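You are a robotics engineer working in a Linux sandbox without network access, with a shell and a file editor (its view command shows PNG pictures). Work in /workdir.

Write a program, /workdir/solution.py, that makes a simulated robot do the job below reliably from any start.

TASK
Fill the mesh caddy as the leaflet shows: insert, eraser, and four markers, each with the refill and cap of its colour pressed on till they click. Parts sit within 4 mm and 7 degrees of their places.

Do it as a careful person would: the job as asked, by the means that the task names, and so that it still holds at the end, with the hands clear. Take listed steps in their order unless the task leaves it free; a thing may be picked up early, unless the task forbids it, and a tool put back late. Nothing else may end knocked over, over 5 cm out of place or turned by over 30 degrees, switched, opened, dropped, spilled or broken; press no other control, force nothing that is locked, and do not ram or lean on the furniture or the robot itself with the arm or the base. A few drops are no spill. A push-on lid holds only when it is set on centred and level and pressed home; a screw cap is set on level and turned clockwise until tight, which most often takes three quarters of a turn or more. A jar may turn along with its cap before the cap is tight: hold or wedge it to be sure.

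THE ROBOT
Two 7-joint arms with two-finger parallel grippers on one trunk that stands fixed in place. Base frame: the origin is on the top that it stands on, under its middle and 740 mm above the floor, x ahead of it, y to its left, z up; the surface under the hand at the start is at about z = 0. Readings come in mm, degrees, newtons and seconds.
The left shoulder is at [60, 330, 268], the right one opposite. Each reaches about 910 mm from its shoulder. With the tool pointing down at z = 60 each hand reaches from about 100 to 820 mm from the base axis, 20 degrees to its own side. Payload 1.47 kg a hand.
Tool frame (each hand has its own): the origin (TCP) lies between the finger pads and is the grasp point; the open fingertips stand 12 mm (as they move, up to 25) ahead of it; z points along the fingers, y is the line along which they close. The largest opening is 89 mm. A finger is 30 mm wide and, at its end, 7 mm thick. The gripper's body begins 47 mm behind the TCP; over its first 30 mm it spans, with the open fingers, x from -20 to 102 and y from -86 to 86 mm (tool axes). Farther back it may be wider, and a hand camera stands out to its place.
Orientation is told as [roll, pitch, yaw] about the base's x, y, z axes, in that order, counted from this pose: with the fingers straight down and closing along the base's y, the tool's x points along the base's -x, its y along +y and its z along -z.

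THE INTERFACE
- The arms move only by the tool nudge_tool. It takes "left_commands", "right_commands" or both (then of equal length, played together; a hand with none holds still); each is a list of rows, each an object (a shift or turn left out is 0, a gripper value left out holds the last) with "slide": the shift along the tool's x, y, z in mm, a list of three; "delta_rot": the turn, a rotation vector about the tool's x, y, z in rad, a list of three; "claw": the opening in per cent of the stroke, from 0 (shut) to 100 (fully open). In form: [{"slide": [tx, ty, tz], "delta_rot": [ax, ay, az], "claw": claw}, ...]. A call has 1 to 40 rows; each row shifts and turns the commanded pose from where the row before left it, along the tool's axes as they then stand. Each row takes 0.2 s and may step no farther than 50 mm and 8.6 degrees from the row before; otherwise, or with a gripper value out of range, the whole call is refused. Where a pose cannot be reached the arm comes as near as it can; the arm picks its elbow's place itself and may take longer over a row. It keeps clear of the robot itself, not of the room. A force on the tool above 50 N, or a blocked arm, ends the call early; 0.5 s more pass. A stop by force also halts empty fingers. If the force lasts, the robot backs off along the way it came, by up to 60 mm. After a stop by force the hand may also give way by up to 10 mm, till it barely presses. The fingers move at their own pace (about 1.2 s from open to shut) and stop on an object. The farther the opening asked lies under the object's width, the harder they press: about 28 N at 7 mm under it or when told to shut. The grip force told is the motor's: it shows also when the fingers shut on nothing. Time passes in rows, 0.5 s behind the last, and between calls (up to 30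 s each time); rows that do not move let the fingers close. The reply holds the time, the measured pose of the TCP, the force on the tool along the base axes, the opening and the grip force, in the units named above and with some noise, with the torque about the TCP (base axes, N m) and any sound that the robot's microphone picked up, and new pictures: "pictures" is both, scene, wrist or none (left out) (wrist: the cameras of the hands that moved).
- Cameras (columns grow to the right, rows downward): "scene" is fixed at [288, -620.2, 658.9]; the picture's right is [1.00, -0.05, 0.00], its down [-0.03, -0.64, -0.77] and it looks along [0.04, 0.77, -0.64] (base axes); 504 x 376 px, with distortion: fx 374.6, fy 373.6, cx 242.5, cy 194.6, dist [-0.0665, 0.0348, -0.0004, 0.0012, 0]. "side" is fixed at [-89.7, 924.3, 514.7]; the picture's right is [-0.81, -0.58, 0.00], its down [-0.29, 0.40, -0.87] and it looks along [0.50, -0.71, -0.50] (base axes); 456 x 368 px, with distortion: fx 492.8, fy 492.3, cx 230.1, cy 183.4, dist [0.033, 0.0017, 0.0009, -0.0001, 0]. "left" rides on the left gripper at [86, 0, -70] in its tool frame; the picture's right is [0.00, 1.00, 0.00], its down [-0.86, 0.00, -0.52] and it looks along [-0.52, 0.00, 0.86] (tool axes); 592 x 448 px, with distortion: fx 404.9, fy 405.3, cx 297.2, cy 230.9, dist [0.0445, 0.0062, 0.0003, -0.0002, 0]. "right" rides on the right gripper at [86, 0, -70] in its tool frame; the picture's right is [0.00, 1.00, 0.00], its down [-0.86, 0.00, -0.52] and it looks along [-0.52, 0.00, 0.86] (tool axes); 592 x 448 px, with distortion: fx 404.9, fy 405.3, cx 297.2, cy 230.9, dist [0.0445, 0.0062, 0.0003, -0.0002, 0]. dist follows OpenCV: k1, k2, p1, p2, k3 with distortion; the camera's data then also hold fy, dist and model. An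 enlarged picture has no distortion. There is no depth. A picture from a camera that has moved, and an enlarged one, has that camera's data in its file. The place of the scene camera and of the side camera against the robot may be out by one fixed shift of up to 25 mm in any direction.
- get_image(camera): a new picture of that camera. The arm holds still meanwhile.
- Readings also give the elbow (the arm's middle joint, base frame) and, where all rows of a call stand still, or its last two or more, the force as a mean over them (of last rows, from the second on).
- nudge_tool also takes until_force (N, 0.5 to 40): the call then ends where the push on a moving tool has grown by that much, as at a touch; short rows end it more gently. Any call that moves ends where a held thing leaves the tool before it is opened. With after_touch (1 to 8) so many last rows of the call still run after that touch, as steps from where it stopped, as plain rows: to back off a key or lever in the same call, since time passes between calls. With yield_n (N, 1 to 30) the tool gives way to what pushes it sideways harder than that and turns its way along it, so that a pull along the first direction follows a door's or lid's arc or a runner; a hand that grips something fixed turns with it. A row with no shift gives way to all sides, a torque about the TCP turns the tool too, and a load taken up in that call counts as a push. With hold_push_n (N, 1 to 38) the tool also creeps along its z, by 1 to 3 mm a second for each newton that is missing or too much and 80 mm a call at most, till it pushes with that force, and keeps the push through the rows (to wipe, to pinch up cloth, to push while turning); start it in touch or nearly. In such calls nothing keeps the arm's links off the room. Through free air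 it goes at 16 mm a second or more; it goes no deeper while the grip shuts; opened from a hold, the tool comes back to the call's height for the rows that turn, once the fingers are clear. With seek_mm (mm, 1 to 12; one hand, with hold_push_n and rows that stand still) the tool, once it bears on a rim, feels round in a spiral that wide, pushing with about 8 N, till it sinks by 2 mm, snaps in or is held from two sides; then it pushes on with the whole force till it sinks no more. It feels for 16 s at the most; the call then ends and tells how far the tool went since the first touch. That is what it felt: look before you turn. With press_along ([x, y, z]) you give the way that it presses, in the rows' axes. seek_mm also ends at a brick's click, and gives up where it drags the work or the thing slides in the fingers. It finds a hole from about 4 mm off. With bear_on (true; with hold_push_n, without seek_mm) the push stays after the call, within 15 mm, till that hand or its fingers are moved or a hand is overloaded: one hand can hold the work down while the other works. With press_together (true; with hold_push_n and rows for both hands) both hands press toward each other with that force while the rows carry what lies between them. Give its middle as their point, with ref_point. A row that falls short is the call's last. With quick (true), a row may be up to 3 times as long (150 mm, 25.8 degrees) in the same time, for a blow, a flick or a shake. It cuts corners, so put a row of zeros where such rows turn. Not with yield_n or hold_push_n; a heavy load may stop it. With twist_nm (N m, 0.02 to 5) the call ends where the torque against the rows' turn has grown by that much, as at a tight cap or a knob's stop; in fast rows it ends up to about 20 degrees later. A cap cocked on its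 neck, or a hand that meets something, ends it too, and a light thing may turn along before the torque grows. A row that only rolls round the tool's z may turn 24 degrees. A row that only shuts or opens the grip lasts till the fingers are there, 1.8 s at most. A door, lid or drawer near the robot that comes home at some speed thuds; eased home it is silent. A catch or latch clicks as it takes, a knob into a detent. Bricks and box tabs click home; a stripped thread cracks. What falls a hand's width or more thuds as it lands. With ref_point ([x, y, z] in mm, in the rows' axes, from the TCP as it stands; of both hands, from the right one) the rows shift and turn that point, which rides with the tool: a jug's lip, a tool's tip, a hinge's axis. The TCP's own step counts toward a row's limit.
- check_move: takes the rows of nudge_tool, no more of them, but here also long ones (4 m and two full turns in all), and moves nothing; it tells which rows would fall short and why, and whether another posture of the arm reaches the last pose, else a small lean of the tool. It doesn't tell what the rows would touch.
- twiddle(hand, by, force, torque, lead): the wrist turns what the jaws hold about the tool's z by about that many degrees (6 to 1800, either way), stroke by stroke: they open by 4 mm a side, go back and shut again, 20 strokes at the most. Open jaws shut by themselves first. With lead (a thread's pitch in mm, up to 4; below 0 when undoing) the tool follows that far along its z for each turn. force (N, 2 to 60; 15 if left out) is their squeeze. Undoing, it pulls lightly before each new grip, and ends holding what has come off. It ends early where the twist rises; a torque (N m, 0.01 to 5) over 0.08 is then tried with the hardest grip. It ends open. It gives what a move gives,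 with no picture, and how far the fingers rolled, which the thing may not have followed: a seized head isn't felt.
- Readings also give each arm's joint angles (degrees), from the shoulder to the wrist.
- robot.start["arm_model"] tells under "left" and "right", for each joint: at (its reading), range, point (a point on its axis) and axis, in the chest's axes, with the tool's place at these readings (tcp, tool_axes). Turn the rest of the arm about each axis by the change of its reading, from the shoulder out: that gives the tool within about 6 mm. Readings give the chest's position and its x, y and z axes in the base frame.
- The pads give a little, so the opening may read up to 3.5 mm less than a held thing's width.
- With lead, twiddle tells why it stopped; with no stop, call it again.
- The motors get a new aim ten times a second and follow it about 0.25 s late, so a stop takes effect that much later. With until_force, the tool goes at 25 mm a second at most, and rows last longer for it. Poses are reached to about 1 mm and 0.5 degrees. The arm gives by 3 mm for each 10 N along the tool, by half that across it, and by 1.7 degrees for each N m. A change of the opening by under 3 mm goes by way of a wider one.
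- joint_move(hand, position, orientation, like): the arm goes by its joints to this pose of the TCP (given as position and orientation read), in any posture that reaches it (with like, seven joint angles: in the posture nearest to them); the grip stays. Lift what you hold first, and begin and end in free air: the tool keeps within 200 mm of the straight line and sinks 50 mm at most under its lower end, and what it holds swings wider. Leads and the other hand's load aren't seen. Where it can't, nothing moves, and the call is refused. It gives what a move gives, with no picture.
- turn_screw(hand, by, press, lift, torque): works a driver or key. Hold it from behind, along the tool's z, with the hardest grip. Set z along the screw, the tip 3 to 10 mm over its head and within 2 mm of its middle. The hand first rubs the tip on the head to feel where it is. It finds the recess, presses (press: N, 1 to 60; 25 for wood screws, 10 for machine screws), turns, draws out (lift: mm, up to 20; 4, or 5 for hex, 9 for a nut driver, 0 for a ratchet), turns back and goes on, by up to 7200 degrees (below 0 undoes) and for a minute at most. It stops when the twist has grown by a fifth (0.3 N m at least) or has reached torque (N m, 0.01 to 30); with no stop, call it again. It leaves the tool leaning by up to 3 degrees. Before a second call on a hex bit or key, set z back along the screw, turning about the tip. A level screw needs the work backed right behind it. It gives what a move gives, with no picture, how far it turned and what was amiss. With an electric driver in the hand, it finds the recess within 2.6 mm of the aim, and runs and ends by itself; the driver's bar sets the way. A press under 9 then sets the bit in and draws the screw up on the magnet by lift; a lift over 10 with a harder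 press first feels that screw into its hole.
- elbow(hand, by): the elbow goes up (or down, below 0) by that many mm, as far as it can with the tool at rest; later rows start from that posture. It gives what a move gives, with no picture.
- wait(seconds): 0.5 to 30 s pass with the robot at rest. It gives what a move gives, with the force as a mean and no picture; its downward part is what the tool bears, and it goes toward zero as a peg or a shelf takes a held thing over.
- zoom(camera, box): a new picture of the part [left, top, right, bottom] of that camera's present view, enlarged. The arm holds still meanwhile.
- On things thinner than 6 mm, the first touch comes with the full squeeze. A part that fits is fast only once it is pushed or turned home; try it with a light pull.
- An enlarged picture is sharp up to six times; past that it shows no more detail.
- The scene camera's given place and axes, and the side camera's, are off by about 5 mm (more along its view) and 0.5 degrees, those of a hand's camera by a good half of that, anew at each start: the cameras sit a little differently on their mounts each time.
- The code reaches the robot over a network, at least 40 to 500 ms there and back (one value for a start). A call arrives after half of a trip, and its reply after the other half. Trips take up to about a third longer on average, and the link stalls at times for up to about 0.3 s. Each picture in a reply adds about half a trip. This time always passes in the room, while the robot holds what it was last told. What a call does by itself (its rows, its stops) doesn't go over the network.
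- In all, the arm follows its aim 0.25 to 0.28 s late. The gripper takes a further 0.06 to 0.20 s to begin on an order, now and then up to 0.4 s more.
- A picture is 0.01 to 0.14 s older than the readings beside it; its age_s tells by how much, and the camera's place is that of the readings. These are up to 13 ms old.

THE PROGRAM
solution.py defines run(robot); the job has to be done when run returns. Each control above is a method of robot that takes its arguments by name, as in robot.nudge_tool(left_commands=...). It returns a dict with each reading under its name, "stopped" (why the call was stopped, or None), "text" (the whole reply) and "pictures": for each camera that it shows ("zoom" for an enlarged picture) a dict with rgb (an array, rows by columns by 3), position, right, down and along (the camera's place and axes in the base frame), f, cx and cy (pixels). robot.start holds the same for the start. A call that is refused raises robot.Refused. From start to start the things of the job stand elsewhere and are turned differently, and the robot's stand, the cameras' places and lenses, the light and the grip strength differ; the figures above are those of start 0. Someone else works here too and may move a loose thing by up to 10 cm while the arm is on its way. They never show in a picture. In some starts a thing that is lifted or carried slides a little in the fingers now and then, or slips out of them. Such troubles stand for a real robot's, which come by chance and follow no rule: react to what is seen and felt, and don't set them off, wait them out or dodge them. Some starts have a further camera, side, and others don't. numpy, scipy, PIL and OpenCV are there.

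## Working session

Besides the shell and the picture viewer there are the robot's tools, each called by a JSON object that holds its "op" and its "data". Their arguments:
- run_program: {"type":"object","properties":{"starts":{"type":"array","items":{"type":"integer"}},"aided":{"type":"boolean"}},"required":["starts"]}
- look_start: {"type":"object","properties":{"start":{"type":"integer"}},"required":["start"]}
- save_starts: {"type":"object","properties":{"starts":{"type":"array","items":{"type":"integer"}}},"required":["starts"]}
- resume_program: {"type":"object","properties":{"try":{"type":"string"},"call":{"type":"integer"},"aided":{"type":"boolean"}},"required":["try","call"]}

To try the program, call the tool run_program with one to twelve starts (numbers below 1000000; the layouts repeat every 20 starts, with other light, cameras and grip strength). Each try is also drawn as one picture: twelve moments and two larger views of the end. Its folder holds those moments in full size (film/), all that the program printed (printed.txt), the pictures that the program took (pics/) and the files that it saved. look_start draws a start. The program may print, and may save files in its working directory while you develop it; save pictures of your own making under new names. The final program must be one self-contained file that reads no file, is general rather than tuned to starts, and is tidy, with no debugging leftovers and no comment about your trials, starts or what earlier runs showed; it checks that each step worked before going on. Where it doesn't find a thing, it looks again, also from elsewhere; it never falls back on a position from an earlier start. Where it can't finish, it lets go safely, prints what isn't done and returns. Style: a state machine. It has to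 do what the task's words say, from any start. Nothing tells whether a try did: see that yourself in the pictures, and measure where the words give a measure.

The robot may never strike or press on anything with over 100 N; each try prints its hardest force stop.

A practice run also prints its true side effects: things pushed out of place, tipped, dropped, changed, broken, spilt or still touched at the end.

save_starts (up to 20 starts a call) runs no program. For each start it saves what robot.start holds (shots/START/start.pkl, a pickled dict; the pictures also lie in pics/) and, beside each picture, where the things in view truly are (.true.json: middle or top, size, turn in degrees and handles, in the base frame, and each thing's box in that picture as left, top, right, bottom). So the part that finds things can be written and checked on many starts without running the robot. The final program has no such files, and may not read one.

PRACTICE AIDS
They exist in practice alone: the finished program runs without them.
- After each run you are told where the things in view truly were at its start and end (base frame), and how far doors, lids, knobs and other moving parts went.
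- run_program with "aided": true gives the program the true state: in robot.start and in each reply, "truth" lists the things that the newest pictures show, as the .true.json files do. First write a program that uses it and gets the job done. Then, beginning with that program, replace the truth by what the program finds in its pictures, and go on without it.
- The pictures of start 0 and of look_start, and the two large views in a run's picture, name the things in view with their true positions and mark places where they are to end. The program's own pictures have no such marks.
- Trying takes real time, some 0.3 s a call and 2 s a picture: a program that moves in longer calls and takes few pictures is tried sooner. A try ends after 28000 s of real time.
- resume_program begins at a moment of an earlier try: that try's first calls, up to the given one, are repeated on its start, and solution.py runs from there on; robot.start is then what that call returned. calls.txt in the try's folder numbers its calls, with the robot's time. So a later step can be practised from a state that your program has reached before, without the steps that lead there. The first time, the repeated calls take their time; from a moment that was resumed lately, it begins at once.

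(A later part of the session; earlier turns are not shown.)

```bash
cd /workdir && cat src/p1_geometry.py src/p2_vision.py
```

```text
"""Fill the mesh caddy as its leaflet shows: insert, barrels, refills, caps, eraser.

The parts are found with the hand cameras by fitting their known shapes to the
pictures. Every grasp and placing is picked from many candidates with a
collision model of the desk. A state machine works through the leaflet's steps
and checks each of them. Lengths are in mm, angles in degrees, and a pose is a
4 x 4 matrix in the base frame.
"""
from collections import Counter, namedtuple

import cv2
import numpy as np
from scipy import ndimage
from scipy.spatial.transform import Rotation

# ------------------------------------------------------------------ geometry

X, Y, Z = np.eye(3)
inverse = np.linalg.inv


def unit(vectors):
    return vectors / np.maximum(np.linalg.norm(vectors, axis=-1, keepdims=True), 1e-9)


def frame(position=(0, 0, 0), rotation=np.eye(3)):
    pose = np.eye(4)
    pose[:3, :3], pose[:3, 3] = rotation, position
    return pose


def turn(axis, degrees):
    return frame(rotation=cv2.Rodrigues(np.radians(degrees) * np.asarray(axis, float))[0])


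def twist(step):
    """The pose made of a shift (first three) and a rotation vector (last three)."""
    return frame(step[:3]) @ turn(step[3:], 1)


def untwist(pose):
    return np.r_[pose[:3, 3], Rotation.from_matrix(pose[:3, :3]).as_rotvec(degrees=True)]


def from_axes(position, *axes):
    return frame(position, Rotation.from_matrix(np.transpose(axes)).as_matrix())


def along(position, axis, side):
    """A pose with its z on `axis` and its x as near to `side` as can be."""
    y = unit(np.cross(axis, side))
    return from_axes(position, np.cross(y, axis), y, axis)


def apply(pose, points):
    """Carry points (n, 3) by a pose, or by each of a stack of poses."""
    return points @ np.swapaxes(pose[..., :3, :3], -1, -2) + pose[..., None, :3, 3]


def heading(degrees):
    return np.array([np.cos(np.radians(degrees)), np.sin(np.radians(degrees)), 0])


def angle_between(a, b):
    return np.degrees(np.arccos(np.clip(unit(a) @ unit(b), -1, 1)))


# -------------------------------------------------------------------- shapes

class Piece:
    """A convex prism with rounded corners; `profile` lists (height, inset) from below."""

    def __init__(self, length, width, radius, profile, tinted=True, at=(0, 0)):
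        self.tinted, self.radius = tinted, radius
        self.low, self.high = profile[0][0], profile[-1][0]
        self.centre = np.array([*at, (self.low + self.high) / 2])
        self.core = np.array([length / 2 - radius, width / 2 - radius])
        angles = np.radians(np.arange(3.75, 360, 7.5))
        rim = np.c_[np.cos(angles), np.sin(angles)]
        self.vertices = np.vstack([
            np.c_[at + np.sign(rim) * self.core + rim * (radius - inset), np.full(len(rim), z)]
            for z, inset in profile])

    def distance(self, points):
        offset = np.abs(points - self.centre)
        x, y = offset[..., 0] - self.core[0], offset[..., 1] - self.core[1]
        flat = (np.hypot(np.maximum(x, 0), np.maximum(y, 0))
                + np.minimum(np.maximum(x, y), 0) - self.radius)
        z = offset[..., 2] - (self.high - self.low) / 2
        return (np.hypot(np.maximum(flat, 0), np.maximum(z, 0))
                + np.minimum(np.maximum(flat, z), 0))

    def entry(self, origin, rays):
        """How far each ray runs before it meets the piece; infinite where it misses."""
        origin, rays = origin - self.centre, rays + 1e-9
        half = np.r_[self.core + self.radius, (self.high - self.low) / 2]
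        near = ((-np.sign(rays) * half - origin) / rays).max(-1)
        far = ((np.sign(rays) * half - origin) / rays).min(-1)
        if not self.core.any():
            pace = np.sum(rays[:, :2] ** 2, -1)
            middle = -rays[:, :2] @ origin[:2] / pace
            square = middle ** 2 - (origin[:2] @ origin[:2] - self.radius ** 2) / pace
            chord = np.sign(square) * np.sqrt(np.abs(square))
            near, far = np.maximum(near, middle - chord), np.minimum(far, middle + chord)
        return np.where((near <= far) & (far > 0), near, np.inf)


def drum(radius, profile, tinted=True, at=(0, 0)):
    return Piece(2 * radius, 2 * radius, radius, profile, tinted, at)


def block(length, width, low, high, radius=0.1, tinted=True, at=(0, 0)):
    return Piece(length, width, radius, [(low, 0), (high, 0)], tinted, at)


def basket(length, width, rim, y):
    """A mesh wall under a round wire."""
    return Piece(length, width, 6.5, [(3, 1.5), (rim - 1.5, 0), (rim - 0.4, 0.4), (rim, 1.5)], at=(0, y))


# The leaflet's colours from left to right, seen from the tray, and the holes for them.
COLOURS = ('black', 'red', 'blue', 'green')
HOLES = (-54, -18, 18, 54)
CADDY_FLOOR, CADDY_RIM, TRAY_RIM = 4, 44.4, 18.4
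COMPARTMENT_Y, TRAY_Y = 32.4, -29.5
INSERT_HEIGHT, ERASER_HEIGHT, CAP_HEIGHT = 52, 32, 45
BARREL_SHOULDER, BARREL_LENGTH, REFILL_COLLAR = 85.3, 95.2, 66.2
RACK_FLOOR, RACK_HEIGHT, RACK_PITCH = 4, 36, 42

# Each shape stands on z = 0. Its tinted pieces have the colour by which it is seen.
SHAPES = {
    'caddy': [block(160, 123, 1, 3),
              basket(159, 55, CADDY_RIM, COMPARTMENT_Y), basket(121.6, 62, TRAY_RIM, TRAY_Y)],
    'insert': [block(150, 46, 0, INSERT_HEIGHT - 0.01, tinted=False)]
    + [drum(11.6, [(INSERT_HEIGHT, 0)], at=(x, 0)) for x in HOLES],
    'eraser': [block(108, 48, 0, 9.9, 2, tinted=False),
               Piece(110, 50, 3.6, [(9.9, 0), (28.6, 0), (30.4, 0.8), (31.2, 2.5), (ERASER_HEIGHT, 8)])],
    'barrel': [drum(10.25, [(0, 4.3), (1.3, 1.3), (4.3, 0), (14.2, 0)]),
               drum(10.25, [(14.2, 0), (73.3, 0)], tinted=False),
               drum(10.25, [(73.3, 0), (BARREL_SHOULDER, 0)]),
               drum(8.5, [(BARREL_SHOULDER, 0), (94.6, 0), (BARREL_LENGTH, 0.6)])],
    'refill': [drum(5.9, [(0, 1.8), (1.8, 0), (REFILL_COLLAR, 0)]),
               drum(8.3, [(REFILL_COLLAR, 0), (76, 0), (85.7, 5.3)], tinted=False),
               drum(2.5, [(85.7, 0), (91, 0), (93.5, 1)])],
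    'cap': [drum(11.1, [(0, 0), (43, 0), (44, 1), (CAP_HEIGHT, 5)])],
    'rack': [block(170, 44, 0, RACK_HEIGHT - 0.01, tinted=False),
             block(170, 44, RACK_HEIGHT, RACK_HEIGHT)],
    'leaflet': [block(420, 300, -100, -0.01, tinted=False, at=(0, 150)),
                block(420, 300, 0, 0, at=(0, 150))],
}
ROUND = ('barrel', 'refill', 'cap')


class Thing:
    """A shape with a colour and, once it has been seen, a pose."""

    def __init__(self, kind, colour=None, pose=None, pieces=None):
        self.kind, self.colour, self.pose = kind, colour, pose
        self.pieces = pieces or SHAPES[kind]
        self.name = f'{colour} {kind}' if kind in ROUND else kind
        self.vertices = np.vstack([piece.vertices for piece in self.pieces])
        low, high = self.vertices.min(0), self.vertices.max(0)
        self.middle, self.size = (low + high) / 2, high - low

    def at(self, pose):
        return Thing(self.kind, self.colour, pose, self.pieces)

    def point(self, *local):
        return apply(self.pose, np.array([local], float))[0]

    @property
    def centre(self):
        return self.point(*self.middle)

    @property
    def axis(self):
        return self.pose[:3, 2]

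    @property
    def upright(self):
        return self.axis[2] > 0.9

    def distance(self, points):
        local = (points - self.pose[:3, 3]) @ self.pose[:3, :3]
        return np.min([piece.distance(local) for piece in self.pieces], axis=0)

    def spheres(self, pose):
        """Rows of (x, y, z, radius) that fill the shape at that pose."""
        radius = self.size.min() / 2 if self.kind in ROUND else 10
        reach = np.maximum(self.size / 2 - radius, 0)
        ticks = [np.linspace(-r, r, int(np.ceil(r / radius)) + 1) for r in reach]
        grid = np.stack(np.meshgrid(*ticks), -1).reshape(-1, 3) + self.middle
        return np.c_[apply(pose, grid), np.full(len(grid), radius)]


def clearance(things, centres, radii, far=60):
    """The least gap between spheres (..., n, 3) and the things, up to `far`."""
    gaps = np.full(centres.shape[:-1], float(far))
    radii = np.broadcast_to(radii, gaps.shape)
    for thing in things:
        reach = np.linalg.norm(thing.size) / 2 + far + radii
        near = np.einsum('...i,...i', *2 * [centres - thing.centre]) < reach ** 2
        if near.any():
            gaps[near] = np.minimum(gaps[near], thing.distance(centres[near]) - radii[near])
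    return gaps.min(-1)


# ------------------------------------------------------------------- gripper

FULL_OPENING, PAD_HALF_WIDTH = 88.8, 15
TOOL_DOWN = np.diag([-1., 1, -1, 1])
CAMERA_ON_TOOL = from_axes([86.3, 0, -70], Y, [-0.856, 0, -0.517], [-0.517, 0, 0.856])


def fingertip(opening):
    """How far the fingertips stand ahead of the TCP: they swing on a linkage."""
    return np.sqrt(55 ** 2 - (opening / 2 - 8.5) ** 2) - 29.7


def gripper_spheres(opening):
    """Rows of (x, y, z, radius) in the tool frame: both fingers, then body and camera."""
    tip, inner = fingertip(opening), opening / 2
    pivot = np.array([0, inner + 11.5, tip - 46, 8])
    knuckle = np.array([0, np.interp(opening, [21, 50, 89], [53, 64, 78]),
                        np.interp(opening, [21, 50, 89], [-45, -51, -65]), 9])
    finger = [(x, inner + 3.75, tip - 3.75 - back, 3.75)
              for x in np.linspace(-11.5, 11.5, 5) for back in (0, 7, 14, 22, 31)]
    finger += [(x, inner + 8, tip - back, 5.5) for x in (-3, 3) for back in (13.5, 22, 30, 38)]
    finger += [pivot + [x, 0, 0, 0] for x in (-7, 7)]
    finger += list(np.linspace(pivot, knuckle, 5)[1:]) + [(knuckle + [0, 50, -80, 9]) / 2]
    finger = np.array(finger)
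    body = [(0, y, z, 30) for y in (-25, 0, 25) for z in (-73, -100, -128)]
    body += [(-35, 0, -110, 26), (62, 0, -120, 16), (96, 0, -86, 29)]
    return np.vstack([finger, finger * [1, -1, 1, 1], body])


def fingers(tool, opening):
    """The two fingers with a rim around them, as they hide things from a camera."""
    tip, inner = fingertip(opening), opening / 2
    pieces = [piece for side in (-1, 1) for piece in (
        block(35, 11, tip - 60, tip + 2.5, at=(0, side * (inner + 4.5))),
        block(22, 12, tip - 60, tip - 6, at=(0, side * (inner + 12))))]
    return Thing('fingers', 'black', tool, pieces)


class Trouble(Exception):
    """A step did not go as planned."""


# -------------------------------------------------------------------- vision

TINTED = 0.35
# The parts of an outline that have to lie on edges in a picture.
LOST, FOUND, SURE = 0.45, 0.6, 0.8
# How far a fit may move a thing along and about the axes.
ON_DESK = np.array([30, 30, 0.01, 0.01, 0.01, 30])
NEARLY_STILL = np.array([2, 2, 0.01, 0.01, 0.01, 2])
JUST_SEATED = np.array([2, 2, 2, 2, 2, 1])
GRIPPED = np.array([0.15, 0.15, 0.15, 0.15, 0.15, 0.01])
SLIDING = np.array([3, 0.3, 3, 0.3, 3, 0.01])
FIXED = np.full(6, 0.01)
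MOUNT_SPREAD = np.array([3, 3, 6, 0.35, 0.35, 0.35])

Outline = namedtuple('Outline', 'points normals signs share')
Match = namedtuple('Match', 'support share')


def tint(rgb, colour):
    """How strongly pixels show a colour: about 0 for the desk, over TINTED for a part."""
    red, green, blue = np.moveaxis(rgb, -1, 0)
    high, low = np.maximum(np.maximum(red, green), blue), np.minimum(np.minimum(red, green), blue)
    if colour == 'black':
        return -0.8 * np.log(high + 0.03) - 1.5 * np.maximum((high - low) / (high + 0.2) - 0.1, 0)
    if colour == 'white':
        return 1.6 * np.log(low + 0.03)
    lead = {'red': 1.4 * (red - np.maximum(green, blue)),
            'green': 2 * np.minimum(green - red, 2 * (green - blue)),
            'blue': 1.4 * (blue - np.maximum(red, green)),
            'yellow': np.minimum(red, green) - blue}
    return np.maximum(lead[colour], 0) / (high + 0.1)


def sample(image, pixels):
    pixels = pixels.astype(np.float32)
    return cv2.remap(image, pixels[..., 0], pixels[..., 1], cv2.INTER_LINEAR,
                     borderMode=cv2.BORDER_REPLICATE)


class View:
    """A picture of a hand's camera, without distortion and with the desk's grey as 1."""

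    def __init__(self, picture, hand):
        self.hand = hand
        self.reported = from_axes(*(picture[key] for key in ('position', 'right', 'down', 'along')))
        self.tool = self.reported @ inverse(CAMERA_ON_TOOL)
        self.fingers = fingers(self.tool, hand.opening)
        self.load = hand.load and hand.load.at(self.tool @ hand.hold)
        self.focal, self.centre = picture['f'], np.array([picture['cx'], picture['cy']])
        rgb = picture['rgb'].astype(np.float32)
        self.size = np.array(rgb.shape[1::-1])
        some = rgb[::4, ::4].reshape(-1, 3)
        greys = some[(np.ptp(some, axis=1) < 0.3 * some.max(1)) & (some.max(1) > 70)]
        grey = np.median(greys, 0) if len(greys) else np.full(3, 130, np.float32)
        self.rgb = cv2.GaussianBlur(rgb / grey, (0, 0), 0.7)
        self.tints = {}

    @property
    def pose(self):
        return self.reported @ self.hand.mount

    def project(self, points):
        pose = self.pose
        local = (points - pose[:3, 3]) @ pose[:3, :3]
        return self.centre + self.focal * local[..., :2] / np.maximum(local[..., 2:], 1)

    def rays(self, pixels):
        local = np.c_[(pixels - self.centre) / self.focal, np.ones(len(pixels))]
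        return unit(local) @ self.pose[:3, :3].T

    def contains(self, pixels, border=0):
        return np.all((pixels >= border) & (pixels <= self.size - 1 - border), -1)

    def tint(self, colour):
        if colour not in self.tints:
            self.tints[colour] = tint(self.rgb, colour)
        return self.tints[colour]

    def cast(self, pixels, things):
        """The pieces of the things and the hand, and how far each pixel's ray runs to each."""
        origin, rays = self.pose[:3, 3], self.rays(pixels)
        pieces, depths = [], []
        for thing in filter(None, dict.fromkeys([*things, self.fingers, self.load])):
            offset = thing.centre - origin
            if offset @ offset - np.max(rays @ offset, initial=0) ** 2 < thing.size @ thing.size / 4:
                turned = thing.pose[:3, :3]
                for piece in thing.pieces:
                    pieces.append((thing, piece))
                    depths.append(piece.entry((origin - thing.pose[:3, 3]) @ turned, rays @ turned))
        return pieces, np.reshape(depths, (len(pieces), len(pixels)))

    def rim(self, thing, piece):
        """Points on the contour of a piece, in its own frame, and its normals in the picture."""
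        pixels = self.project(apply(thing.pose, piece.vertices))
        hull = cv2.convexHull(pixels.astype(np.float32), returnPoints=False)[:, 0]
        hull = np.r_[hull, hull[0]]
        sides = np.diff(pixels[hull], axis=0)
        arc = np.r_[0, np.cumsum(np.linalg.norm(sides, axis=1))]
        marks = np.linspace(0, arc[-1], int(np.clip(arc[-1] / 3, 16, 200)), endpoint=False)
        points = np.transpose([np.interp(marks, arc, column) for column in piece.vertices[hull].T])
        tangents = unit(sides[np.minimum(np.searchsorted(arc, marks, 'right'), len(sides)) - 1])
        return points, tangents[:, ::-1] * [1, -1]

    def outline(self, thing, others):
        """Where the thing's colour ends in this view, as far as that can be seen."""
        rims = [self.rim(thing, piece) for piece in thing.pieces]
        points, normals = (np.vstack(part) for part in zip(*rims))
        owners = np.repeat(np.arange(len(rims)), [len(rim[0]) for rim in rims])
        tinted = np.array([piece.tinted for piece in thing.pieces])[owners]
        world = apply(thing.pose, points)
        pixels, ranges = self.project(world), np.linalg.norm(world - self.pose[:3, 3], axis=1)
        pieces, depths = self.cast(np.vstack([pixels - 1.5 * normals, pixels + 3 * normals]),
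                                   [thing, *others])
        own = np.array([owner is thing for owner, _ in pieces] + [False])
        alike = np.array([piece.tinted and owner.colour == thing.colour
                          for owner, piece in pieces] + [False])
        inside, outside = np.split(np.vstack([depths, np.full(2 * len(points), 1e6)]), 2, axis=1)
        if not own.any():
            return Outline(points[:0], normals[:0], owners[:0], 0)
        each = np.arange(len(points))
        surface = np.minimum(inside[owners, each], ranges + 3)
        inside[owners, each] = outside[owners, each] = np.inf
        beside = np.where(own[:, None], outside, np.inf).argmin(0)
        beside_alike = alike[beside] & np.isfinite(outside[beside, each])
        edge = (inside[own].min(0) >= surface - 0.001) & (tinted != beside_alike)
        seen = (edge & self.contains(pixels, 4) & (inside[~own].min(0) >= surface - 1)
                & (outside[~own].min(0) >= ranges - 3) & (tinted != alike[outside.argmin(0)]))
        return Outline(points[seen], normals[seen], np.where(tinted, 1, -1)[seen],
                       seen.sum() / max(edge.sum(), 1))

    def edges(self, thing, outline, reach):
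        """Look along the outline's normals for the edge: its pixels, and where there is one."""
        steps = np.arange(-reach - 3, reach + 4)
        pixels = self.project(apply(thing.pose, outline.points))
        outward = outline.normals * outline.signs[:, None]
        profiles = sample(self.rgb, pixels[:, None] + steps[:, None] * outward[:, None])
        tints = tint(profiles, thing.colour)
        slopes = np.linalg.norm(profiles[:, 2:] - profiles[:, :-2], axis=-1)[:, 1:-1]
        falls = (tints[:, :-6] - tints[:, 6:] > 0.15) | (tints[:, 1:-5] - tints[:, 5:-1] > 0.15)
        before, here, after = slopes[:, :-2], slopes[:, 1:-1], slopes[:, 2:]
        peaks = falls & (tints[:, 1:-5] > 0.15) & (here >= before) & (here > after)
        strength = peaks * np.sqrt(here) / (1 + (steps[3:-3] / reach) ** 2)
        best = np.arange(len(pixels)), strength.argmax(1)
        bend = np.minimum(before[best] - 2 * here[best] + after[best], -1e-6)
        offsets = steps[3:-3][best[1]] + np.clip((before - after)[best] / (2 * bend), -1, 1)
        return pixels + offsets[:, None] * outward, peaks[best]

    def match(self, thing, others, allowed=1.8):
        """The part of the visible outline that lies on edges, and the part that is visible."""
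        outline = self.outline(thing, others)
        if len(outline.points) < 10:
            return Match(0, 0)
        pixels, found = self.edges(thing, outline, int(allowed) + 1)
        misses = np.linalg.norm(pixels - self.project(apply(thing.pose, outline.points)), axis=1)
        return Match(np.mean(found * np.exp(-(misses / allowed) ** 4)), outline.share)

    def reaches(self, thing, doubt):
        """How many pixels to search in each round of a fit that starts `doubt` mm off."""
        scale = self.focal / np.linalg.norm(thing.centre - self.pose[:3, 3])
        return np.geomspace(max(doubt * scale, 4), 3, 4).round().astype(int).tolist() + [3]


def levers(points, pulls, pose):
    """How shifts along and turns about the axes of a pose move points along `pulls`."""
    return np.c_[pulls @ pose[:3, :3], np.radians(np.cross(points - pose[:3, 3], pulls)) @ pose[:3, :3]]


def fit(things, views, others, reaches, spread=ON_DESK, pivot=None, hand=None):
    """Move the things until their outlines lie on the edges that the views show.

    `spread` tells how far they may move along and about the axes of the base,
    or those of `pivot`. With `hand`, the mount of its camera is fitted too.
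    """
    spreads = np.r_[np.tile(spread, len(things)), MOUNT_SPREAD if hand else FIXED]
    moved = np.r_[np.zeros(6 * len(things)), untwist(hand.mount) if hand else np.zeros(6)]
    for reach in reaches:
        pivots = [frame(thing.centre) if pivot is None else pivot for thing in things]
        rows, misses, weights = [np.zeros((0, len(spreads)))], [[]], [[]]
        for view in views:
            for number, thing in enumerate(things):
                outline = view.outline(thing, [t for t in (*things, *others) if t is not thing])
                if len(outline.points) < 10:
                    continue
                pixels, found = view.edges(thing, outline, reach)
                world, normals = apply(thing.pose, outline.points[found]), outline.normals[found]
                here = view.project(world)
                pulls = np.transpose([np.sum((view.project(world + 0.01 * axis) - here) * normals, 1)
                                      for axis in np.eye(3)]) / 0.01
                row = np.zeros((len(world), len(spreads)))
                row[:, 6 * number:6 * number + 6] = levers(world, pulls, pivots[number])
                if view.hand is hand:
                    row[:, -6:] = -levers(world, pulls, view.pose)
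                rows.append(row)
                misses.append(np.sum((pixels[found] - here) * normals, 1))
                weights.append(np.full(len(world), min(60 / len(found), 2)))
        rows, misses, weights = np.vstack(rows), np.concatenate(misses), np.concatenate(weights)
        step = np.zeros(len(spreads))
        for scale in np.geomspace(reach, max(0.15 * reach, 0.6), 5):
            weighted = rows.T * weights / (1 + ((misses - rows @ step) / scale) ** 2) ** 2
            step = np.linalg.solve(weighted @ rows + np.diag(spreads ** -2.),
                                   weighted @ misses - moved / spreads ** 2)
        moved += step
        for thing, about, part in zip(things, pivots, step.reshape(-1, 6)):
            thing.pose = about @ twist(part) @ inverse(about) @ thing.pose
        if hand:
            hand.mount = hand.mount @ twist(step[-6:])


def resting_poses(thing):
    """The ways in which a loose thing can rest on the desk, all over the origin."""
    if thing.kind not in ROUND:
        return np.array([turn(Z, yaw) for yaw in range(0, 360 if thing.kind == 'caddy' else 180, 6)])
    slope = 1.7 if thing.kind == 'refill' else 0
    lying = frame([0, 0, thing.pieces[0].radius]) @ turn(Y, 90 - slope)
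    upright = frame([0, 0, RACK_FLOOR if thing.kind == 'refill' else 0])
    return np.array([upright] + [turn(Z, yaw) @ lying for yaw in range(0, 360, 8)])


def likeness(view, thing, poses):
    """A quick score for many poses: the colour within the tinted pieces, less that around them."""
    inner, outer = [], []
    for piece in thing.pieces:
        if piece.tinted:
            probes = piece.vertices[::6]
            if piece.core.any():
                corners = piece.vertices[6::12].reshape(-1, 4, 3)[[0, -1]]
                probes = np.linspace(corners, np.roll(corners, 1, 1), 8)[:-1].reshape(-1, 3)
                probes = np.unique(probes, axis=0)
            spokes = probes - piece.centre
            inner.append(probes - 0.3 * np.clip(spokes, -14, 14) - 0.03 * spokes)
            outer.append(probes + 5 * unit(spokes * [1, 1, 0.5]) + 0.05 * spokes)
    colour = np.clip(view.tint(thing.colour), -TINTED, 1.5 * TINTED)
    pixels = [view.project(apply(poses, np.vstack(points))) for points in (inner, outer)]
    contrast = sample(colour, pixels[0]) - 0.7 * sample(colour, pixels[1])
    return np.mean(contrast * view.contains(pixels[1]), 1)


def patch_poses(view, thing, others):
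    """For each patch of the thing's colour, the poses that put a tinted piece on it."""
    mask = (view.tint(thing.colour) > TINTED).astype(np.uint8)
    depths = view.cast(np.c_[columns, rows], [other for other in others if other.kind != 'rack'])[1]
    mask[rows, columns] = np.isinf(depths).all(0)
    _, _, boxes, middles = cv2.connectedComponentsWithStats(mask)
    rests, origin = resting_poses(thing), view.pose[:3, 3]
    tinted = [piece for piece in thing.pieces if piece.tinted]
    anchors = np.array([piece.centre for piece in tinted])
    if thing.kind == 'caddy':
        anchors = np.mgrid[-20:21:10, -20:21:10, 12:13].reshape(3, -1).T
    anchors = apply(rests, anchors)
    sizes = np.sort([np.ptp(piece.vertices, axis=0) for piece in tinted])
    for area, ray in zip(boxes[1:, cv2.CC_STAT_AREA], view.rays(middles[1:])):
        extent = np.sqrt(area) * origin[2] / max(-ray[2], 0.01) / view.focal
        if 0.4 * sizes[:, 1].min() < extent < 1.8 * sizes.max() and ray[2] < -0.25:
            spots = origin + ray * (anchors[..., 2:] - origin[2]) / ray[2]
            poses = np.repeat(rests, anchors.shape[1], 0)
            poses[:, :3, 3] += (spots - anchors).reshape(-1, 3)
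            yield poses


def distinct(thing, poses, scores, count, apart=None):
    """The numbers of the best poses that differ from each other."""
    apart = apart or 0.2 * thing.size.max()
    corners = np.array([[0, 0, 0], thing.size / 2 * (Z if thing.kind in ROUND else X)])
    marks = apply(poses, corners + thing.middle)
    left, chosen = np.argsort(-scores), []
    while len(left) and len(chosen) < count:
        chosen.append(left[0])
        left = left[np.linalg.norm(marks[left] - marks[left[0]], axis=-1).max(1) > apart]
    return chosen


def confirm(thing, view, others, doubt):
    """Fit a copy of the thing to one view, allowing for the camera's error; return it and its match."""
    trial = thing.at(thing.pose)
    if len(view.outline(trial, others).points) < 10:
        return trial, Match(0, 0)
    depth = 0.3 if view.hand.calibrated else 4
    spread = np.array([doubt, doubt, depth, 0.01, 0.01, doubt])
    fit([trial], [view], others, view.reaches(trial, doubt), spread)
    match = view.match(trial, others)
    ray = trial.centre - view.pose[:3, 3]
    trial.pose = frame(ray * (thing.centre - trial.centre)[2] / ray[2]) @ trial.pose
    return trial, match


def find(thing, views, others, hints=(), company=()):
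    """The thing's pose and how well the views bear it out, from 0 to 1.

    `hints` are poses to try first; `company` are things, posed in the thing's
    frame, that go with it.
    """
    def around(pose):
        rack = [Thing('rack', pose=pose @ frame(-RACK_FLOOR * Z))]
        return [*others, *(other.at(pose @ other.pose) for other in company),
                *(rack if thing.kind == 'refill' and pose[2, 2] > 0.9 else [])]

    def weigh(leads):
        best, doubt = (None, 0), min(6 + 0.04 * thing.size.max(), 14)
        for _, view, pose in sorted(leads, key=lambda lead: -lead[0])[:20]:
            trial, match = confirm(thing.at(pose), view, around(pose), doubt)
            if match.support > max(best[1] - 0.1, 0.4) and not overlaps(trial, others):
                supports, shares = np.transpose([
                    match if other is view else confirm(trial, other, around(trial.pose), doubt)[1]
                    for other in views])
                quality = supports @ shares / max(shares.sum(), 0.8 if thing.kind == 'cap' else 0.5)
                best = (trial.pose, quality) if quality > best[1] else best
        return best

    best = (None, 0)
    if len(hints):
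        scores = np.array([likeness(view, thing, hints) for view in views])
        total = scores.sum(0)
        best = weigh([(total[i], views[scores[:, i].argmax()], hints[i])
                      for i in distinct(thing, hints, total, 5)])
    if best[1] < FOUND and thing.colour != 'white':
        leads = []
        for view in views:
            for poses in patch_poses(view, thing, others):
                scores = likeness(view, thing, poses)
                leads += [(scores[i], view, poses[i]) for i in {0, *distinct(thing, poses, scores, 4)}]
        best = weigh(leads)
    return best


def overlaps(thing, others):
    return any(other.distance(thing.centre) < 0 for other in others)


def leaflet_poses():
    """Where a leaflet may lean at the back of the desk, facing the robot."""
    return np.array([frame([x, y, 6]) @ turn(Z, yaw) @ turn(X, 60) for x in range(420, 640, 8)
                     for y in range(-320, 321, 16) for yaw in range(-104, -75, 4)])


def rack_poses(refill):
    """Where the rack may be, given one refill that stands in it."""
    return np.array([frame(refill.centre * [1, 1, 0]) @ turn(Z, yaw) @ frame(slot * RACK_PITCH * X)
                     for slot in (0.5, 1.5) for yaw in range(0, 360, 3)])


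def slot_poses(rack):
    return np.array([rack.pose @ frame([slot * RACK_PITCH, 0, RACK_FLOOR])
                     for slot in (-1.5, -0.5, 0.5, 1.5)])


def poses_around(pose):
    """The pose, shifted over the desk by up to a hand's width and turned a little."""
    shifts = np.mgrid[-112:113:7, -112:113:7, :1].reshape(3, -1).T
    poses = np.repeat([turn(Z, yaw) @ frame(rotation=pose[:3, :3]) for yaw in range(-42, 43, 6)],
                      len(shifts), 0)
    poses[:, :3, 3] = pose[:3, 3] + np.tile(shifts, (len(poses) // len(shifts), 1))
    return poses
```

```bash
cd /workdir && cat src/p3_motion.py
```

```text
# ---------------------------------------------------------------------- arms

MAST = [Thing('mast', pose=frame(), pieces=[drum(50, [(0, 0), (55, 0)]), drum(42, [(55, 0), (92, 0)]),
                                            block(200, 56, 92, 116, 6, at=(-20, 0))]),
        Thing('mast', pose=frame([-8, 0, 100]) @ turn(Y, -14), pieces=[drum(22, [(0, 0), (800, 0)])])]
DESK_TOP = Thing('desk', pose=frame(), pieces=[block(3000, 3000, -50, 0)])
# Boxes stand in the back corners; the hand keeps out of them as far as its work allows.
BACK_CORNERS = Thing('corners', pose=frame(), pieces=[block(300, 500, 0, 95, at=(670, y)) for y in (-520, 520)])
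SAFE_HEIGHT = 150
PARKING = np.array([300, 480, 340])
LINK_RADII = np.array([62, 58, 58, 62, 62] + [50, 46, 44, 44, 44, 44] + [52, 42, 42, 42.])
UPPER_ARM, FOREARM, WRIST = slice(0, 5), slice(5, 11), slice(11, 15)


class Arm:
    """Kinematics of one arm, for many postures at once."""

    def __init__(self, model, chest):
        self.zero, self.limits = np.array(model['at']), np.array(model['range'])
        self.points = apply(chest, np.array(model['point']))
        self.axes = unit(np.array(model['axis']) @ chest[:3, :3].T)
        self.tool = chest @ from_axes(model['tcp'], *model['tool_axes'])
        self.shoulder = self.points[0]
        self.column = Thing('column', pose=frame(self.shoulder * [1, 1, 0]), pieces=[
            drum(66, [(0, 0), (15, 0)]), drum(48, [(15, 0), (self.shoulder[2], 0)])])

    def forward(self, postures):
        """The tool's poses, and a point on each joint's axis and its direction."""
        link = np.tile(np.eye(4), (len(postures), 1, 1))
        points, axes = [], []
        for point, axis, angle in zip(self.points, self.axes, np.radians(postures - self.zero).T):
            points.append(link[:, :3, :3] @ point + link[:, :3, 3])
            axes.append(link[:, :3, :3] @ axis)
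            joint = np.tile(np.eye(4), (len(postures), 1, 1))
            joint[:, :3, :3] = Rotation.from_rotvec(np.outer(angle, axis)).as_matrix()
            joint[:, :3, 3] = point - joint[:, :3, :3] @ point
            link = link @ joint
        return link @ self.tool, np.stack(points, 1), np.stack(axes, 1)

    def solve(self, poses, postures, rounds):
        """Postures that reach the poses with the third joint as given, and which of them do."""
        postures, free = postures.copy(), [0, 1, 3, 4, 5, 6]
        for _ in range(rounds):
            tools, points, axes = self.forward(postures)
            spin = poses[:, :3, :3] @ np.swapaxes(tools[:, :3, :3], 1, 2)
            error = np.c_[(poses - tools)[:, :3, 3] / 300, Rotation.from_matrix(spin).as_rotvec()]
            levers = np.cross(axes, tools[:, None, :3, 3] - points) / 300
            rates = np.concatenate([levers, axes], 2)[:, free]
            step = np.linalg.solve(rates @ np.swapaxes(rates, 1, 2) + 1e-3 * np.eye(6),
                                   rates @ error[..., None])[..., 0]
            step /= np.maximum(np.abs(step).max(1, keepdims=True) / 0.5, 1)
            postures[:, free] += np.degrees(step)
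        postures[:, ::2] = (postures[:, ::2] + 180) % 360 - 180
        return postures, np.linalg.norm(error, axis=1) < 3e-3

    def seeds(self, poses):
        """For each pose some elbow-up postures to start the search from."""
        styles = np.array([(0, -10, elbow, 120, *wrist, 0) for elbow in (0, -35, 35)
                           for wrist in ((0, 75), (140, -45))], float)
        poses = np.repeat(poses, len(styles), 0)
        postures = np.tile(styles, (len(poses) // len(styles), 1))
        wrist = poses[:, :3, 3] - 240 * poses[:, :3, 2] - self.shoulder
        bearing = np.degrees(np.arctan2(wrist[:, 1], wrist[:, 0]))
        postures[:, 0] = bearing * np.sign(self.axes[0, 2]) - postures[:, 2]
        tools, _, axes = self.forward(postures)
        sine = np.sum(np.cross(tools[:, :3, 1], poses[:, :3, 1]) * axes[:, 6], 1)
        postures[:, 6] = np.degrees(np.arctan2(sine, np.sum(tools[:, :3, 1] * poses[:, :3, 1], 1)))
        return postures, len(styles)

    def slack(self, postures):
        return np.minimum(postures - self.limits[:, 0], self.limits[:, 1] - postures).min(-1)

    def links(self, postures):
        """The tool's poses and the centres of the spheres that stand for the links."""
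        tools, points, axes = self.forward(postures)
        shoulder, upper, elbow, wrist, flange = (points[:, i] for i in (0, 2, 3, 4, 6))
        bend = wrist + axes[:, 4] * np.sum((elbow - wrist) * axes[:, 4], 1, keepdims=True)
        centres = [*np.linspace(shoulder, upper, 4), elbow, *np.linspace(bend, wrist, 7),
                   *np.linspace(flange - 105 * tools[:, :3, 2], flange - 15 * tools[:, :3, 2], 3)]
        return tools, np.stack(centres, 1)


def sphere_gap(centres, radii, others, other_radii):
    apart = np.linalg.norm(centres[..., :, None, :] - others[..., None, :, :], axis=-1)
    return (apart - radii[:, None] - other_radii).min((-1, -2))


# A path lists the poses of a tool on its way down: high, near and at the work.
Plan = namedtuple('Plan', 'cost posture path')


def paths_to(works, rise, spheres, slant=0, climb=30):
    """Paths down to the poses (n, 4, 4); the upper leg may slant along the tool."""
    near = works.copy()
    near[:, :3, 3] += rise
    lowest = (apply(near, spheres[:, :3])[..., 2] - spheres[:, 3]).min(-1, keepdims=True)
    high = near.copy()
    high[:, :3, 3] += np.maximum(SAFE_HEIGHT - lowest, climb) * (Z - slant * works[:, :3, 2] * [1, 1, 0])
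    return np.stack([high, near, works], 1)


def swept(paths, gripper, load=None):
    """The centres and radii of the spheres along each path; a load counts down to the near pose."""
    legs = [np.linspace(paths[:, i], paths[:, i + 1], 5, axis=1)[:, 1:] for i in range(paths.shape[1] - 1)]
    poses = np.concatenate([paths[:, :1], *legs], 1)
    sets = [(poses, gripper)] + ([] if load is None else [(poses[:, :5], load)])
    return (np.concatenate([apply(at, spheres[:, :3]).reshape(len(paths), -1, 3) for at, spheres in sets], 1),
            np.concatenate([np.tile(spheres[:, 3], at.shape[1]) for at, spheres in sets]))


def rows_between(start, end, step):
    """Rows for nudge_tool that lead in a straight line from one pose to the other."""
    way = untwist(inverse(start) @ end)
    count = int(np.ceil(max(np.linalg.norm(way[:3]) / step, np.linalg.norm(way[3:]) / 6, 1)))
    return [{'slide': (way[:3] @ turn(way[3:], i / count)[:3, :3] / count).tolist(),
             'delta_rot': np.radians(way[3:] / count).tolist()} for i in range(count)]


class Hand:
    """One arm with its gripper and camera."""

    def __init__(self, desk, side):
        self.desk, self.side = desk, side
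        start = desk.readings
        self.arm = Arm(start['arm_model'][side],
                       from_axes(start['chest position'], *start['chest axes']))
        self.mirror = np.array([1, np.sign(self.arm.shoulder[1]), 1])
        self.trim = np.eye(4)       # from the read pose to the one that the camera reports
        self.mount = np.eye(4)      # from the reported pose of the camera to its true one
        self.calibrated = False
        self.aim = self.pose        # where the last order leads
        self.path = []              # the way by which the hand came down
        self.load, self.hold = None, None   # the thing in the fingers, its pose in the tool frame

    def read(self, name):
        return np.array(self.desk.readings[f'{self.side}_{name}'], float)

    @property
    def pose(self):
        rotation = Rotation.from_euler('xyz', self.read('orientation'), degrees=True)
        return frame(self.read('position'), rotation.as_matrix()) @ TOOL_DOWN @ self.trim

    @property
    def opening(self):
        return float(self.read('width'))

    @property
    def posture(self):
        return self.read('joint angles')

    @property
    def other(self):
        return next(hand for hand in self.desk.hands if hand is not self)

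    def spheres(self):
        """The gripper and its load as rows of (x, y, z, radius) in the tool frame."""
        spheres = gripper_spheres(self.opening)
        return np.vstack([self.load.spheres(self.hold), spheres]) if self.load else spheres

    def view(self):
        """A picture with the arm at rest; it also tells where the tool is better than the readings do."""
        self.desk.call('wait', seconds=0.5)
        rows, columns = self.desk.robot.start['pictures'][self.side]['rgb'].shape[:2]
        reply = self.desk.robot.zoom(camera=self.side, box=[0, 0, columns, rows])
        view = View(reply['pictures']['zoom'], self)
        self.trim = self.trim @ inverse(self.pose) @ view.tool
        return view

    # Planning

    def robot_gap(self, postures, spheres, with_other=True):
        """The least gap between the moving parts of this arm and the rest of the robot."""
        tools, links = self.arm.links(postures)
        hand, radii = apply(tools, spheres[:, :3]), spheres[:, 3]
        outer = np.concatenate([links[:, FOREARM.start:], hand], 1)
        outer_radii = np.r_[LINK_RADII[FOREARM.start:], radii]
        gaps = [clearance([self.arm.column, self.other.arm.column, *MAST], outer, outer_radii),
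                sphere_gap(outer[:, 5:], outer_radii[5:], links[:, :3], LINK_RADII[:3] - 8),
                sphere_gap(hand, radii, links[:, FOREARM], LINK_RADII[FOREARM])]
        if with_other:
            tool, other_links = self.other.arm.links(self.other.posture[None])
            other_hand = self.other.spheres()[::-1][:12]
            gaps.append(sphere_gap(
                np.concatenate([links, hand[:, ::4]], 1), np.r_[LINK_RADII, radii[::4]],
                np.concatenate([other_links, apply(tool, other_hand[:, :3])], 1),
                np.r_[LINK_RADII, other_hand[:, 3] + 30]) - 20)
        return np.min(gaps, 0)

    def crowding(self, paths, gripper, load=None, ignore=None, margin=1):
        """For each path a cost for passing close to things; infinite where it touches any."""
        centres, radii = swept(paths, gripper, load)
        middle = paths[..., :3, 3].mean((0, 1))
        span = np.linalg.norm(centres - middle, axis=-1).max() + 70
        gaps = np.array([clearance([thing], centres, radii, 40) for thing in (*self.desk.obstacles(ignore), *MAST)
                         if thing.distance(middle) < span] + [np.full(len(paths), 40)])
        costs = (np.sum(30 / (np.maximum(gaps, 0) + 2) - 30 / 42, 0)
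                 + 0.3 * (10 - clearance([BACK_CORNERS], centres, radii, 10)))
        return np.where((gaps.min(0) >= margin) & ((centres[..., 2] - radii).min(1) > 0.5), costs, np.inf)

    def plan(self, paths, costs, gripper, load=None, ignore=None, margin=1):
        """Plans for the paths (n, k, 4, 4) that the arm can follow without touching, cheapest first."""
        costs = costs + self.crowding(paths, gripper, load, ignore, margin)
        order, plans = np.argsort(costs)[:np.isfinite(costs).sum()], []
        while len(order) and len(plans) < 8:
            batch, order = order[:40], order[40:]
            plans += self.postures_for(paths[batch], costs[batch], gripper, self.desk.obstacles(ignore))
        return sorted(plans, key=lambda plan: plan.cost)

    def postures_for(self, paths, costs, gripper, obstacles):
        postures, styles = self.arm.seeds(paths[:, -1])
        rows = np.repeat(np.arange(len(paths)), styles)
        worst = np.zeros(len(rows))
        for stage in reversed(range(paths.shape[1])):
            first = stage == paths.shape[1] - 1
            solved, good = self.arm.solve(paths[rows, stage], postures, 22 if first else 9)
            good &= (self.arm.slack(solved) > 5) & (first | (np.abs(solved - postures).max(1) < 50))
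            rows, postures, worst = rows[good], solved[good], worst[good]
            if not len(rows):
                return []
            links = self.arm.links(postures)[1]
            room = np.minimum(clearance(obstacles, links, LINK_RADII),
                              (links[..., 2] - LINK_RADII).min(1))
            gap = self.robot_gap(postures, gripper, with_other=False)
            strain = (200 / np.maximum(room, 1) + 100 / (np.maximum(gap, 0) + 4)
                      + 60 / self.arm.slack(postures) + 0.06 * np.abs(postures[:, 2])
                      + 0.02 * np.abs(postures[:, 4]) + 60 / (np.abs(postures[:, 5]) + 5)
                      + 150 / np.maximum(np.abs(postures[:, 3]) - 20, 1))
            good = (room > 8) & (gap > 2)
            rows, postures, worst = rows[good], postures[good], np.maximum(worst, strain)[good]
            if not len(rows):
                return []
        total = costs[rows] + worst + 0.01 * np.abs(postures - self.posture).sum(1)
        best = [min(np.flatnonzero(rows == row), key=total.__getitem__) for row in np.unique(rows)]
        return [Plan(total[i], postures[i], paths[rows[i]]) for i in best]

    def room(self, postures):
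        """For each posture the gaps to the things and to the robot, less those wanted in a sweep."""
        (tools, links), spheres = self.arm.links(postures), self.spheres()
        to_things = clearance([*self.desk.obstacles(), DESK_TOP, BACK_CORNERS],
                              np.concatenate([links, apply(tools, spheres[:, :3])], 1),
                              np.r_[LINK_RADII, spheres[:, 3]])
        return np.c_[to_things - 30, self.robot_gap(postures, spheres) - 12]

    def sweep_is_free(self, start, end, least):
        """Whether the joints can turn evenly from one posture to the other."""
        postures = np.linspace(start, end, int(np.abs(end - start).max() / 3) + 3)
        track = self.arm.forward(postures)[0][:, :3, 3]
        chord = unit(track[-1] - track[0])
        swing = np.linalg.norm(track - track[0] - np.outer((track - track[0]) @ chord, chord), axis=1)
        return (swing.max() < 170 and track[:, 2].min() > min(track[0, 2], track[-1, 2]) - 35
                and np.all(self.room(postures) >= least))

    def route(self, goal):
        """Postures that lead to the goal by free sweeps, or None."""
        start, random = self.posture, np.random.default_rng(0)
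        least = np.minimum(self.room(np.array([start, goal])).min(0) - 2, 0)
        if self.sweep_is_free(start, goal, least):
            return [goal]
        for spread in np.linspace(5, 40, 120):
            stops = np.linspace(start, goal, random.integers(3, 5))
            stops[1:-1] += random.normal(0, spread, 7) * [1, 1, 0.3, 1, 0.5, 1, 0.5]
            if (self.arm.slack(stops[1:-1]).min() > 5 and self.room(stops[1:-1]).min() > 0
                    and all(self.sweep_is_free(*leg, least) for leg in zip(stops, stops[1:]))):
                return list(stops[1:])
        return None

    # Moving

    def travel(self, plans):
        """Go to the high end of the first of the plans that the robot accepts."""
        for plan in plans[:8]:
            route = self.route(plan.posture)
            if route is None:
                continue
            try:
                for posture in route[:-1]:
                    self.swing(self.arm.forward(posture[None])[0][0], posture)
                self.swing(plan.path[0], plan.posture)
            except self.desk.robot.Refused:
                continue
            if self.can_follow(plan.path):
                self.path = plan.path
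                return
        raise Trouble(f'the {self.side} arm finds no way to the work')

    def visit(self, poses, costs, margin=1):
        """Go to the best of the poses; to a low one from above."""
        self.withdraw()
        self.travel(self.plan(paths_to(poses, 0, self.spheres(), climb=0)[:, :2], costs, self.spheres(), margin=margin))
        if self.path[0][2, 3] > self.path[1][2, 3] + 1:
            self.slide(self.path[1])

    def parked(self):
        return np.linalg.norm(self.pose[:3, 3] - PARKING * self.mirror) < 20

    def park(self):
        if not self.parked():
            poses = [frame(PARKING * self.mirror) @ turn(Z, yaw) @ TOOL_DOWN for yaw in range(0, 360, 30)]
            self.visit(np.array(poses), np.zeros(len(poses)))

    def swing(self, pose, posture):
        orientation = Rotation.from_matrix((pose @ TOOL_DOWN)[:3, :3]).as_euler('xyz', degrees=True)
        reply = self.desk.call('joint_move', hand=self.side, position=pose[:3, 3].tolist(),
                               orientation=orientation.tolist(), like=posture.tolist())
        self.aim = self.pose if reply['stopped'] else pose
        if reply['stopped']:
            raise Trouble(f'the {self.side} arm was stopped on its way')

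    def nudge(self, rows, **options):
        return self.desk.call('nudge_tool', **{f'{self.side}_commands': rows}, **options)

    def can_follow(self, path):
        rows = [row for start, end in zip(path, path[1:]) for row in rows_between(start, end, 20)]
        return len(rows) == 1 or 'would fall short' not in self.desk.robot.check_move(
            **{f'{self.side}_commands': rows})['text']

    def slide(self, target, step=25, guard=None, lead=(0, 0, 0)):
        """Move straight to the target; False if a touch of `guard` newtons ended the move.

        `lead` is added to the order to make up for the arm's giving way.
        """
        rows = rows_between(self.aim, frame(lead) @ target, step)
        options = {'until_force': guard} if guard else {}
        for first in range(0, len(rows), 40):
            reply = self.nudge(rows[first:first + 40], **options)
            if 'out of reach' in reply['text'] or (reply['stopped'] and not guard):
                self.aim = self.pose
                raise Trouble(f'the {self.side} hand was held up')
            if reply['stopped']:
                way = unit(target[:3, 3] - self.aim[:3, 3])
                self.aim = frame(way * (way @ (self.pose - target)[:3, 3])) @ target
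                return False
        self.aim = target
        return True

    def settle(self, points, tolerance=0.4):
        """Take out the arm's error, as measured at points of the tool frame.

        The arm ignores tiny orders, so each correction goes by way of a short rise.
        """
        up = 2 * self.aim[2, :3]
        for _ in range(6):
            if np.abs((apply(self.aim, points) - apply(self.pose, points)) * [1, 1, 0.5]).max() < tolerance:
                return
            error = 0.7 * untwist(inverse(self.pose) @ self.aim)
            self.nudge([{'slide': (error[:3] + up).tolist(), 'delta_rot': np.radians(error[3:]).tolist()},
                        {'slide': (-up).tolist()}])

    def open_to(self, opening):
        if abs(opening - self.opening) > 1:
            self.nudge([{'claw': float(np.clip(100 * opening / FULL_OPENING, 0, 100))}])

    def rise(self, height):
        """Go straight up until nothing of the hand and its load is under that height."""
        spheres = self.spheres()
        lift = height - (apply(self.aim, spheres[:, :3])[:, 2] - spheres[:, 3]).min()
        if lift > 2:
            self.slide(frame(lift * Z) @ self.aim)

    def withdraw(self):
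        """Go back up the way that the hand came down."""
        path, self.path = self.path, []
        for pose, step in reversed(list(zip(path, (20, 8)))):
            if pose[2, 3] > self.aim[2, 3] + 1:
                self.slide(pose, step)
```

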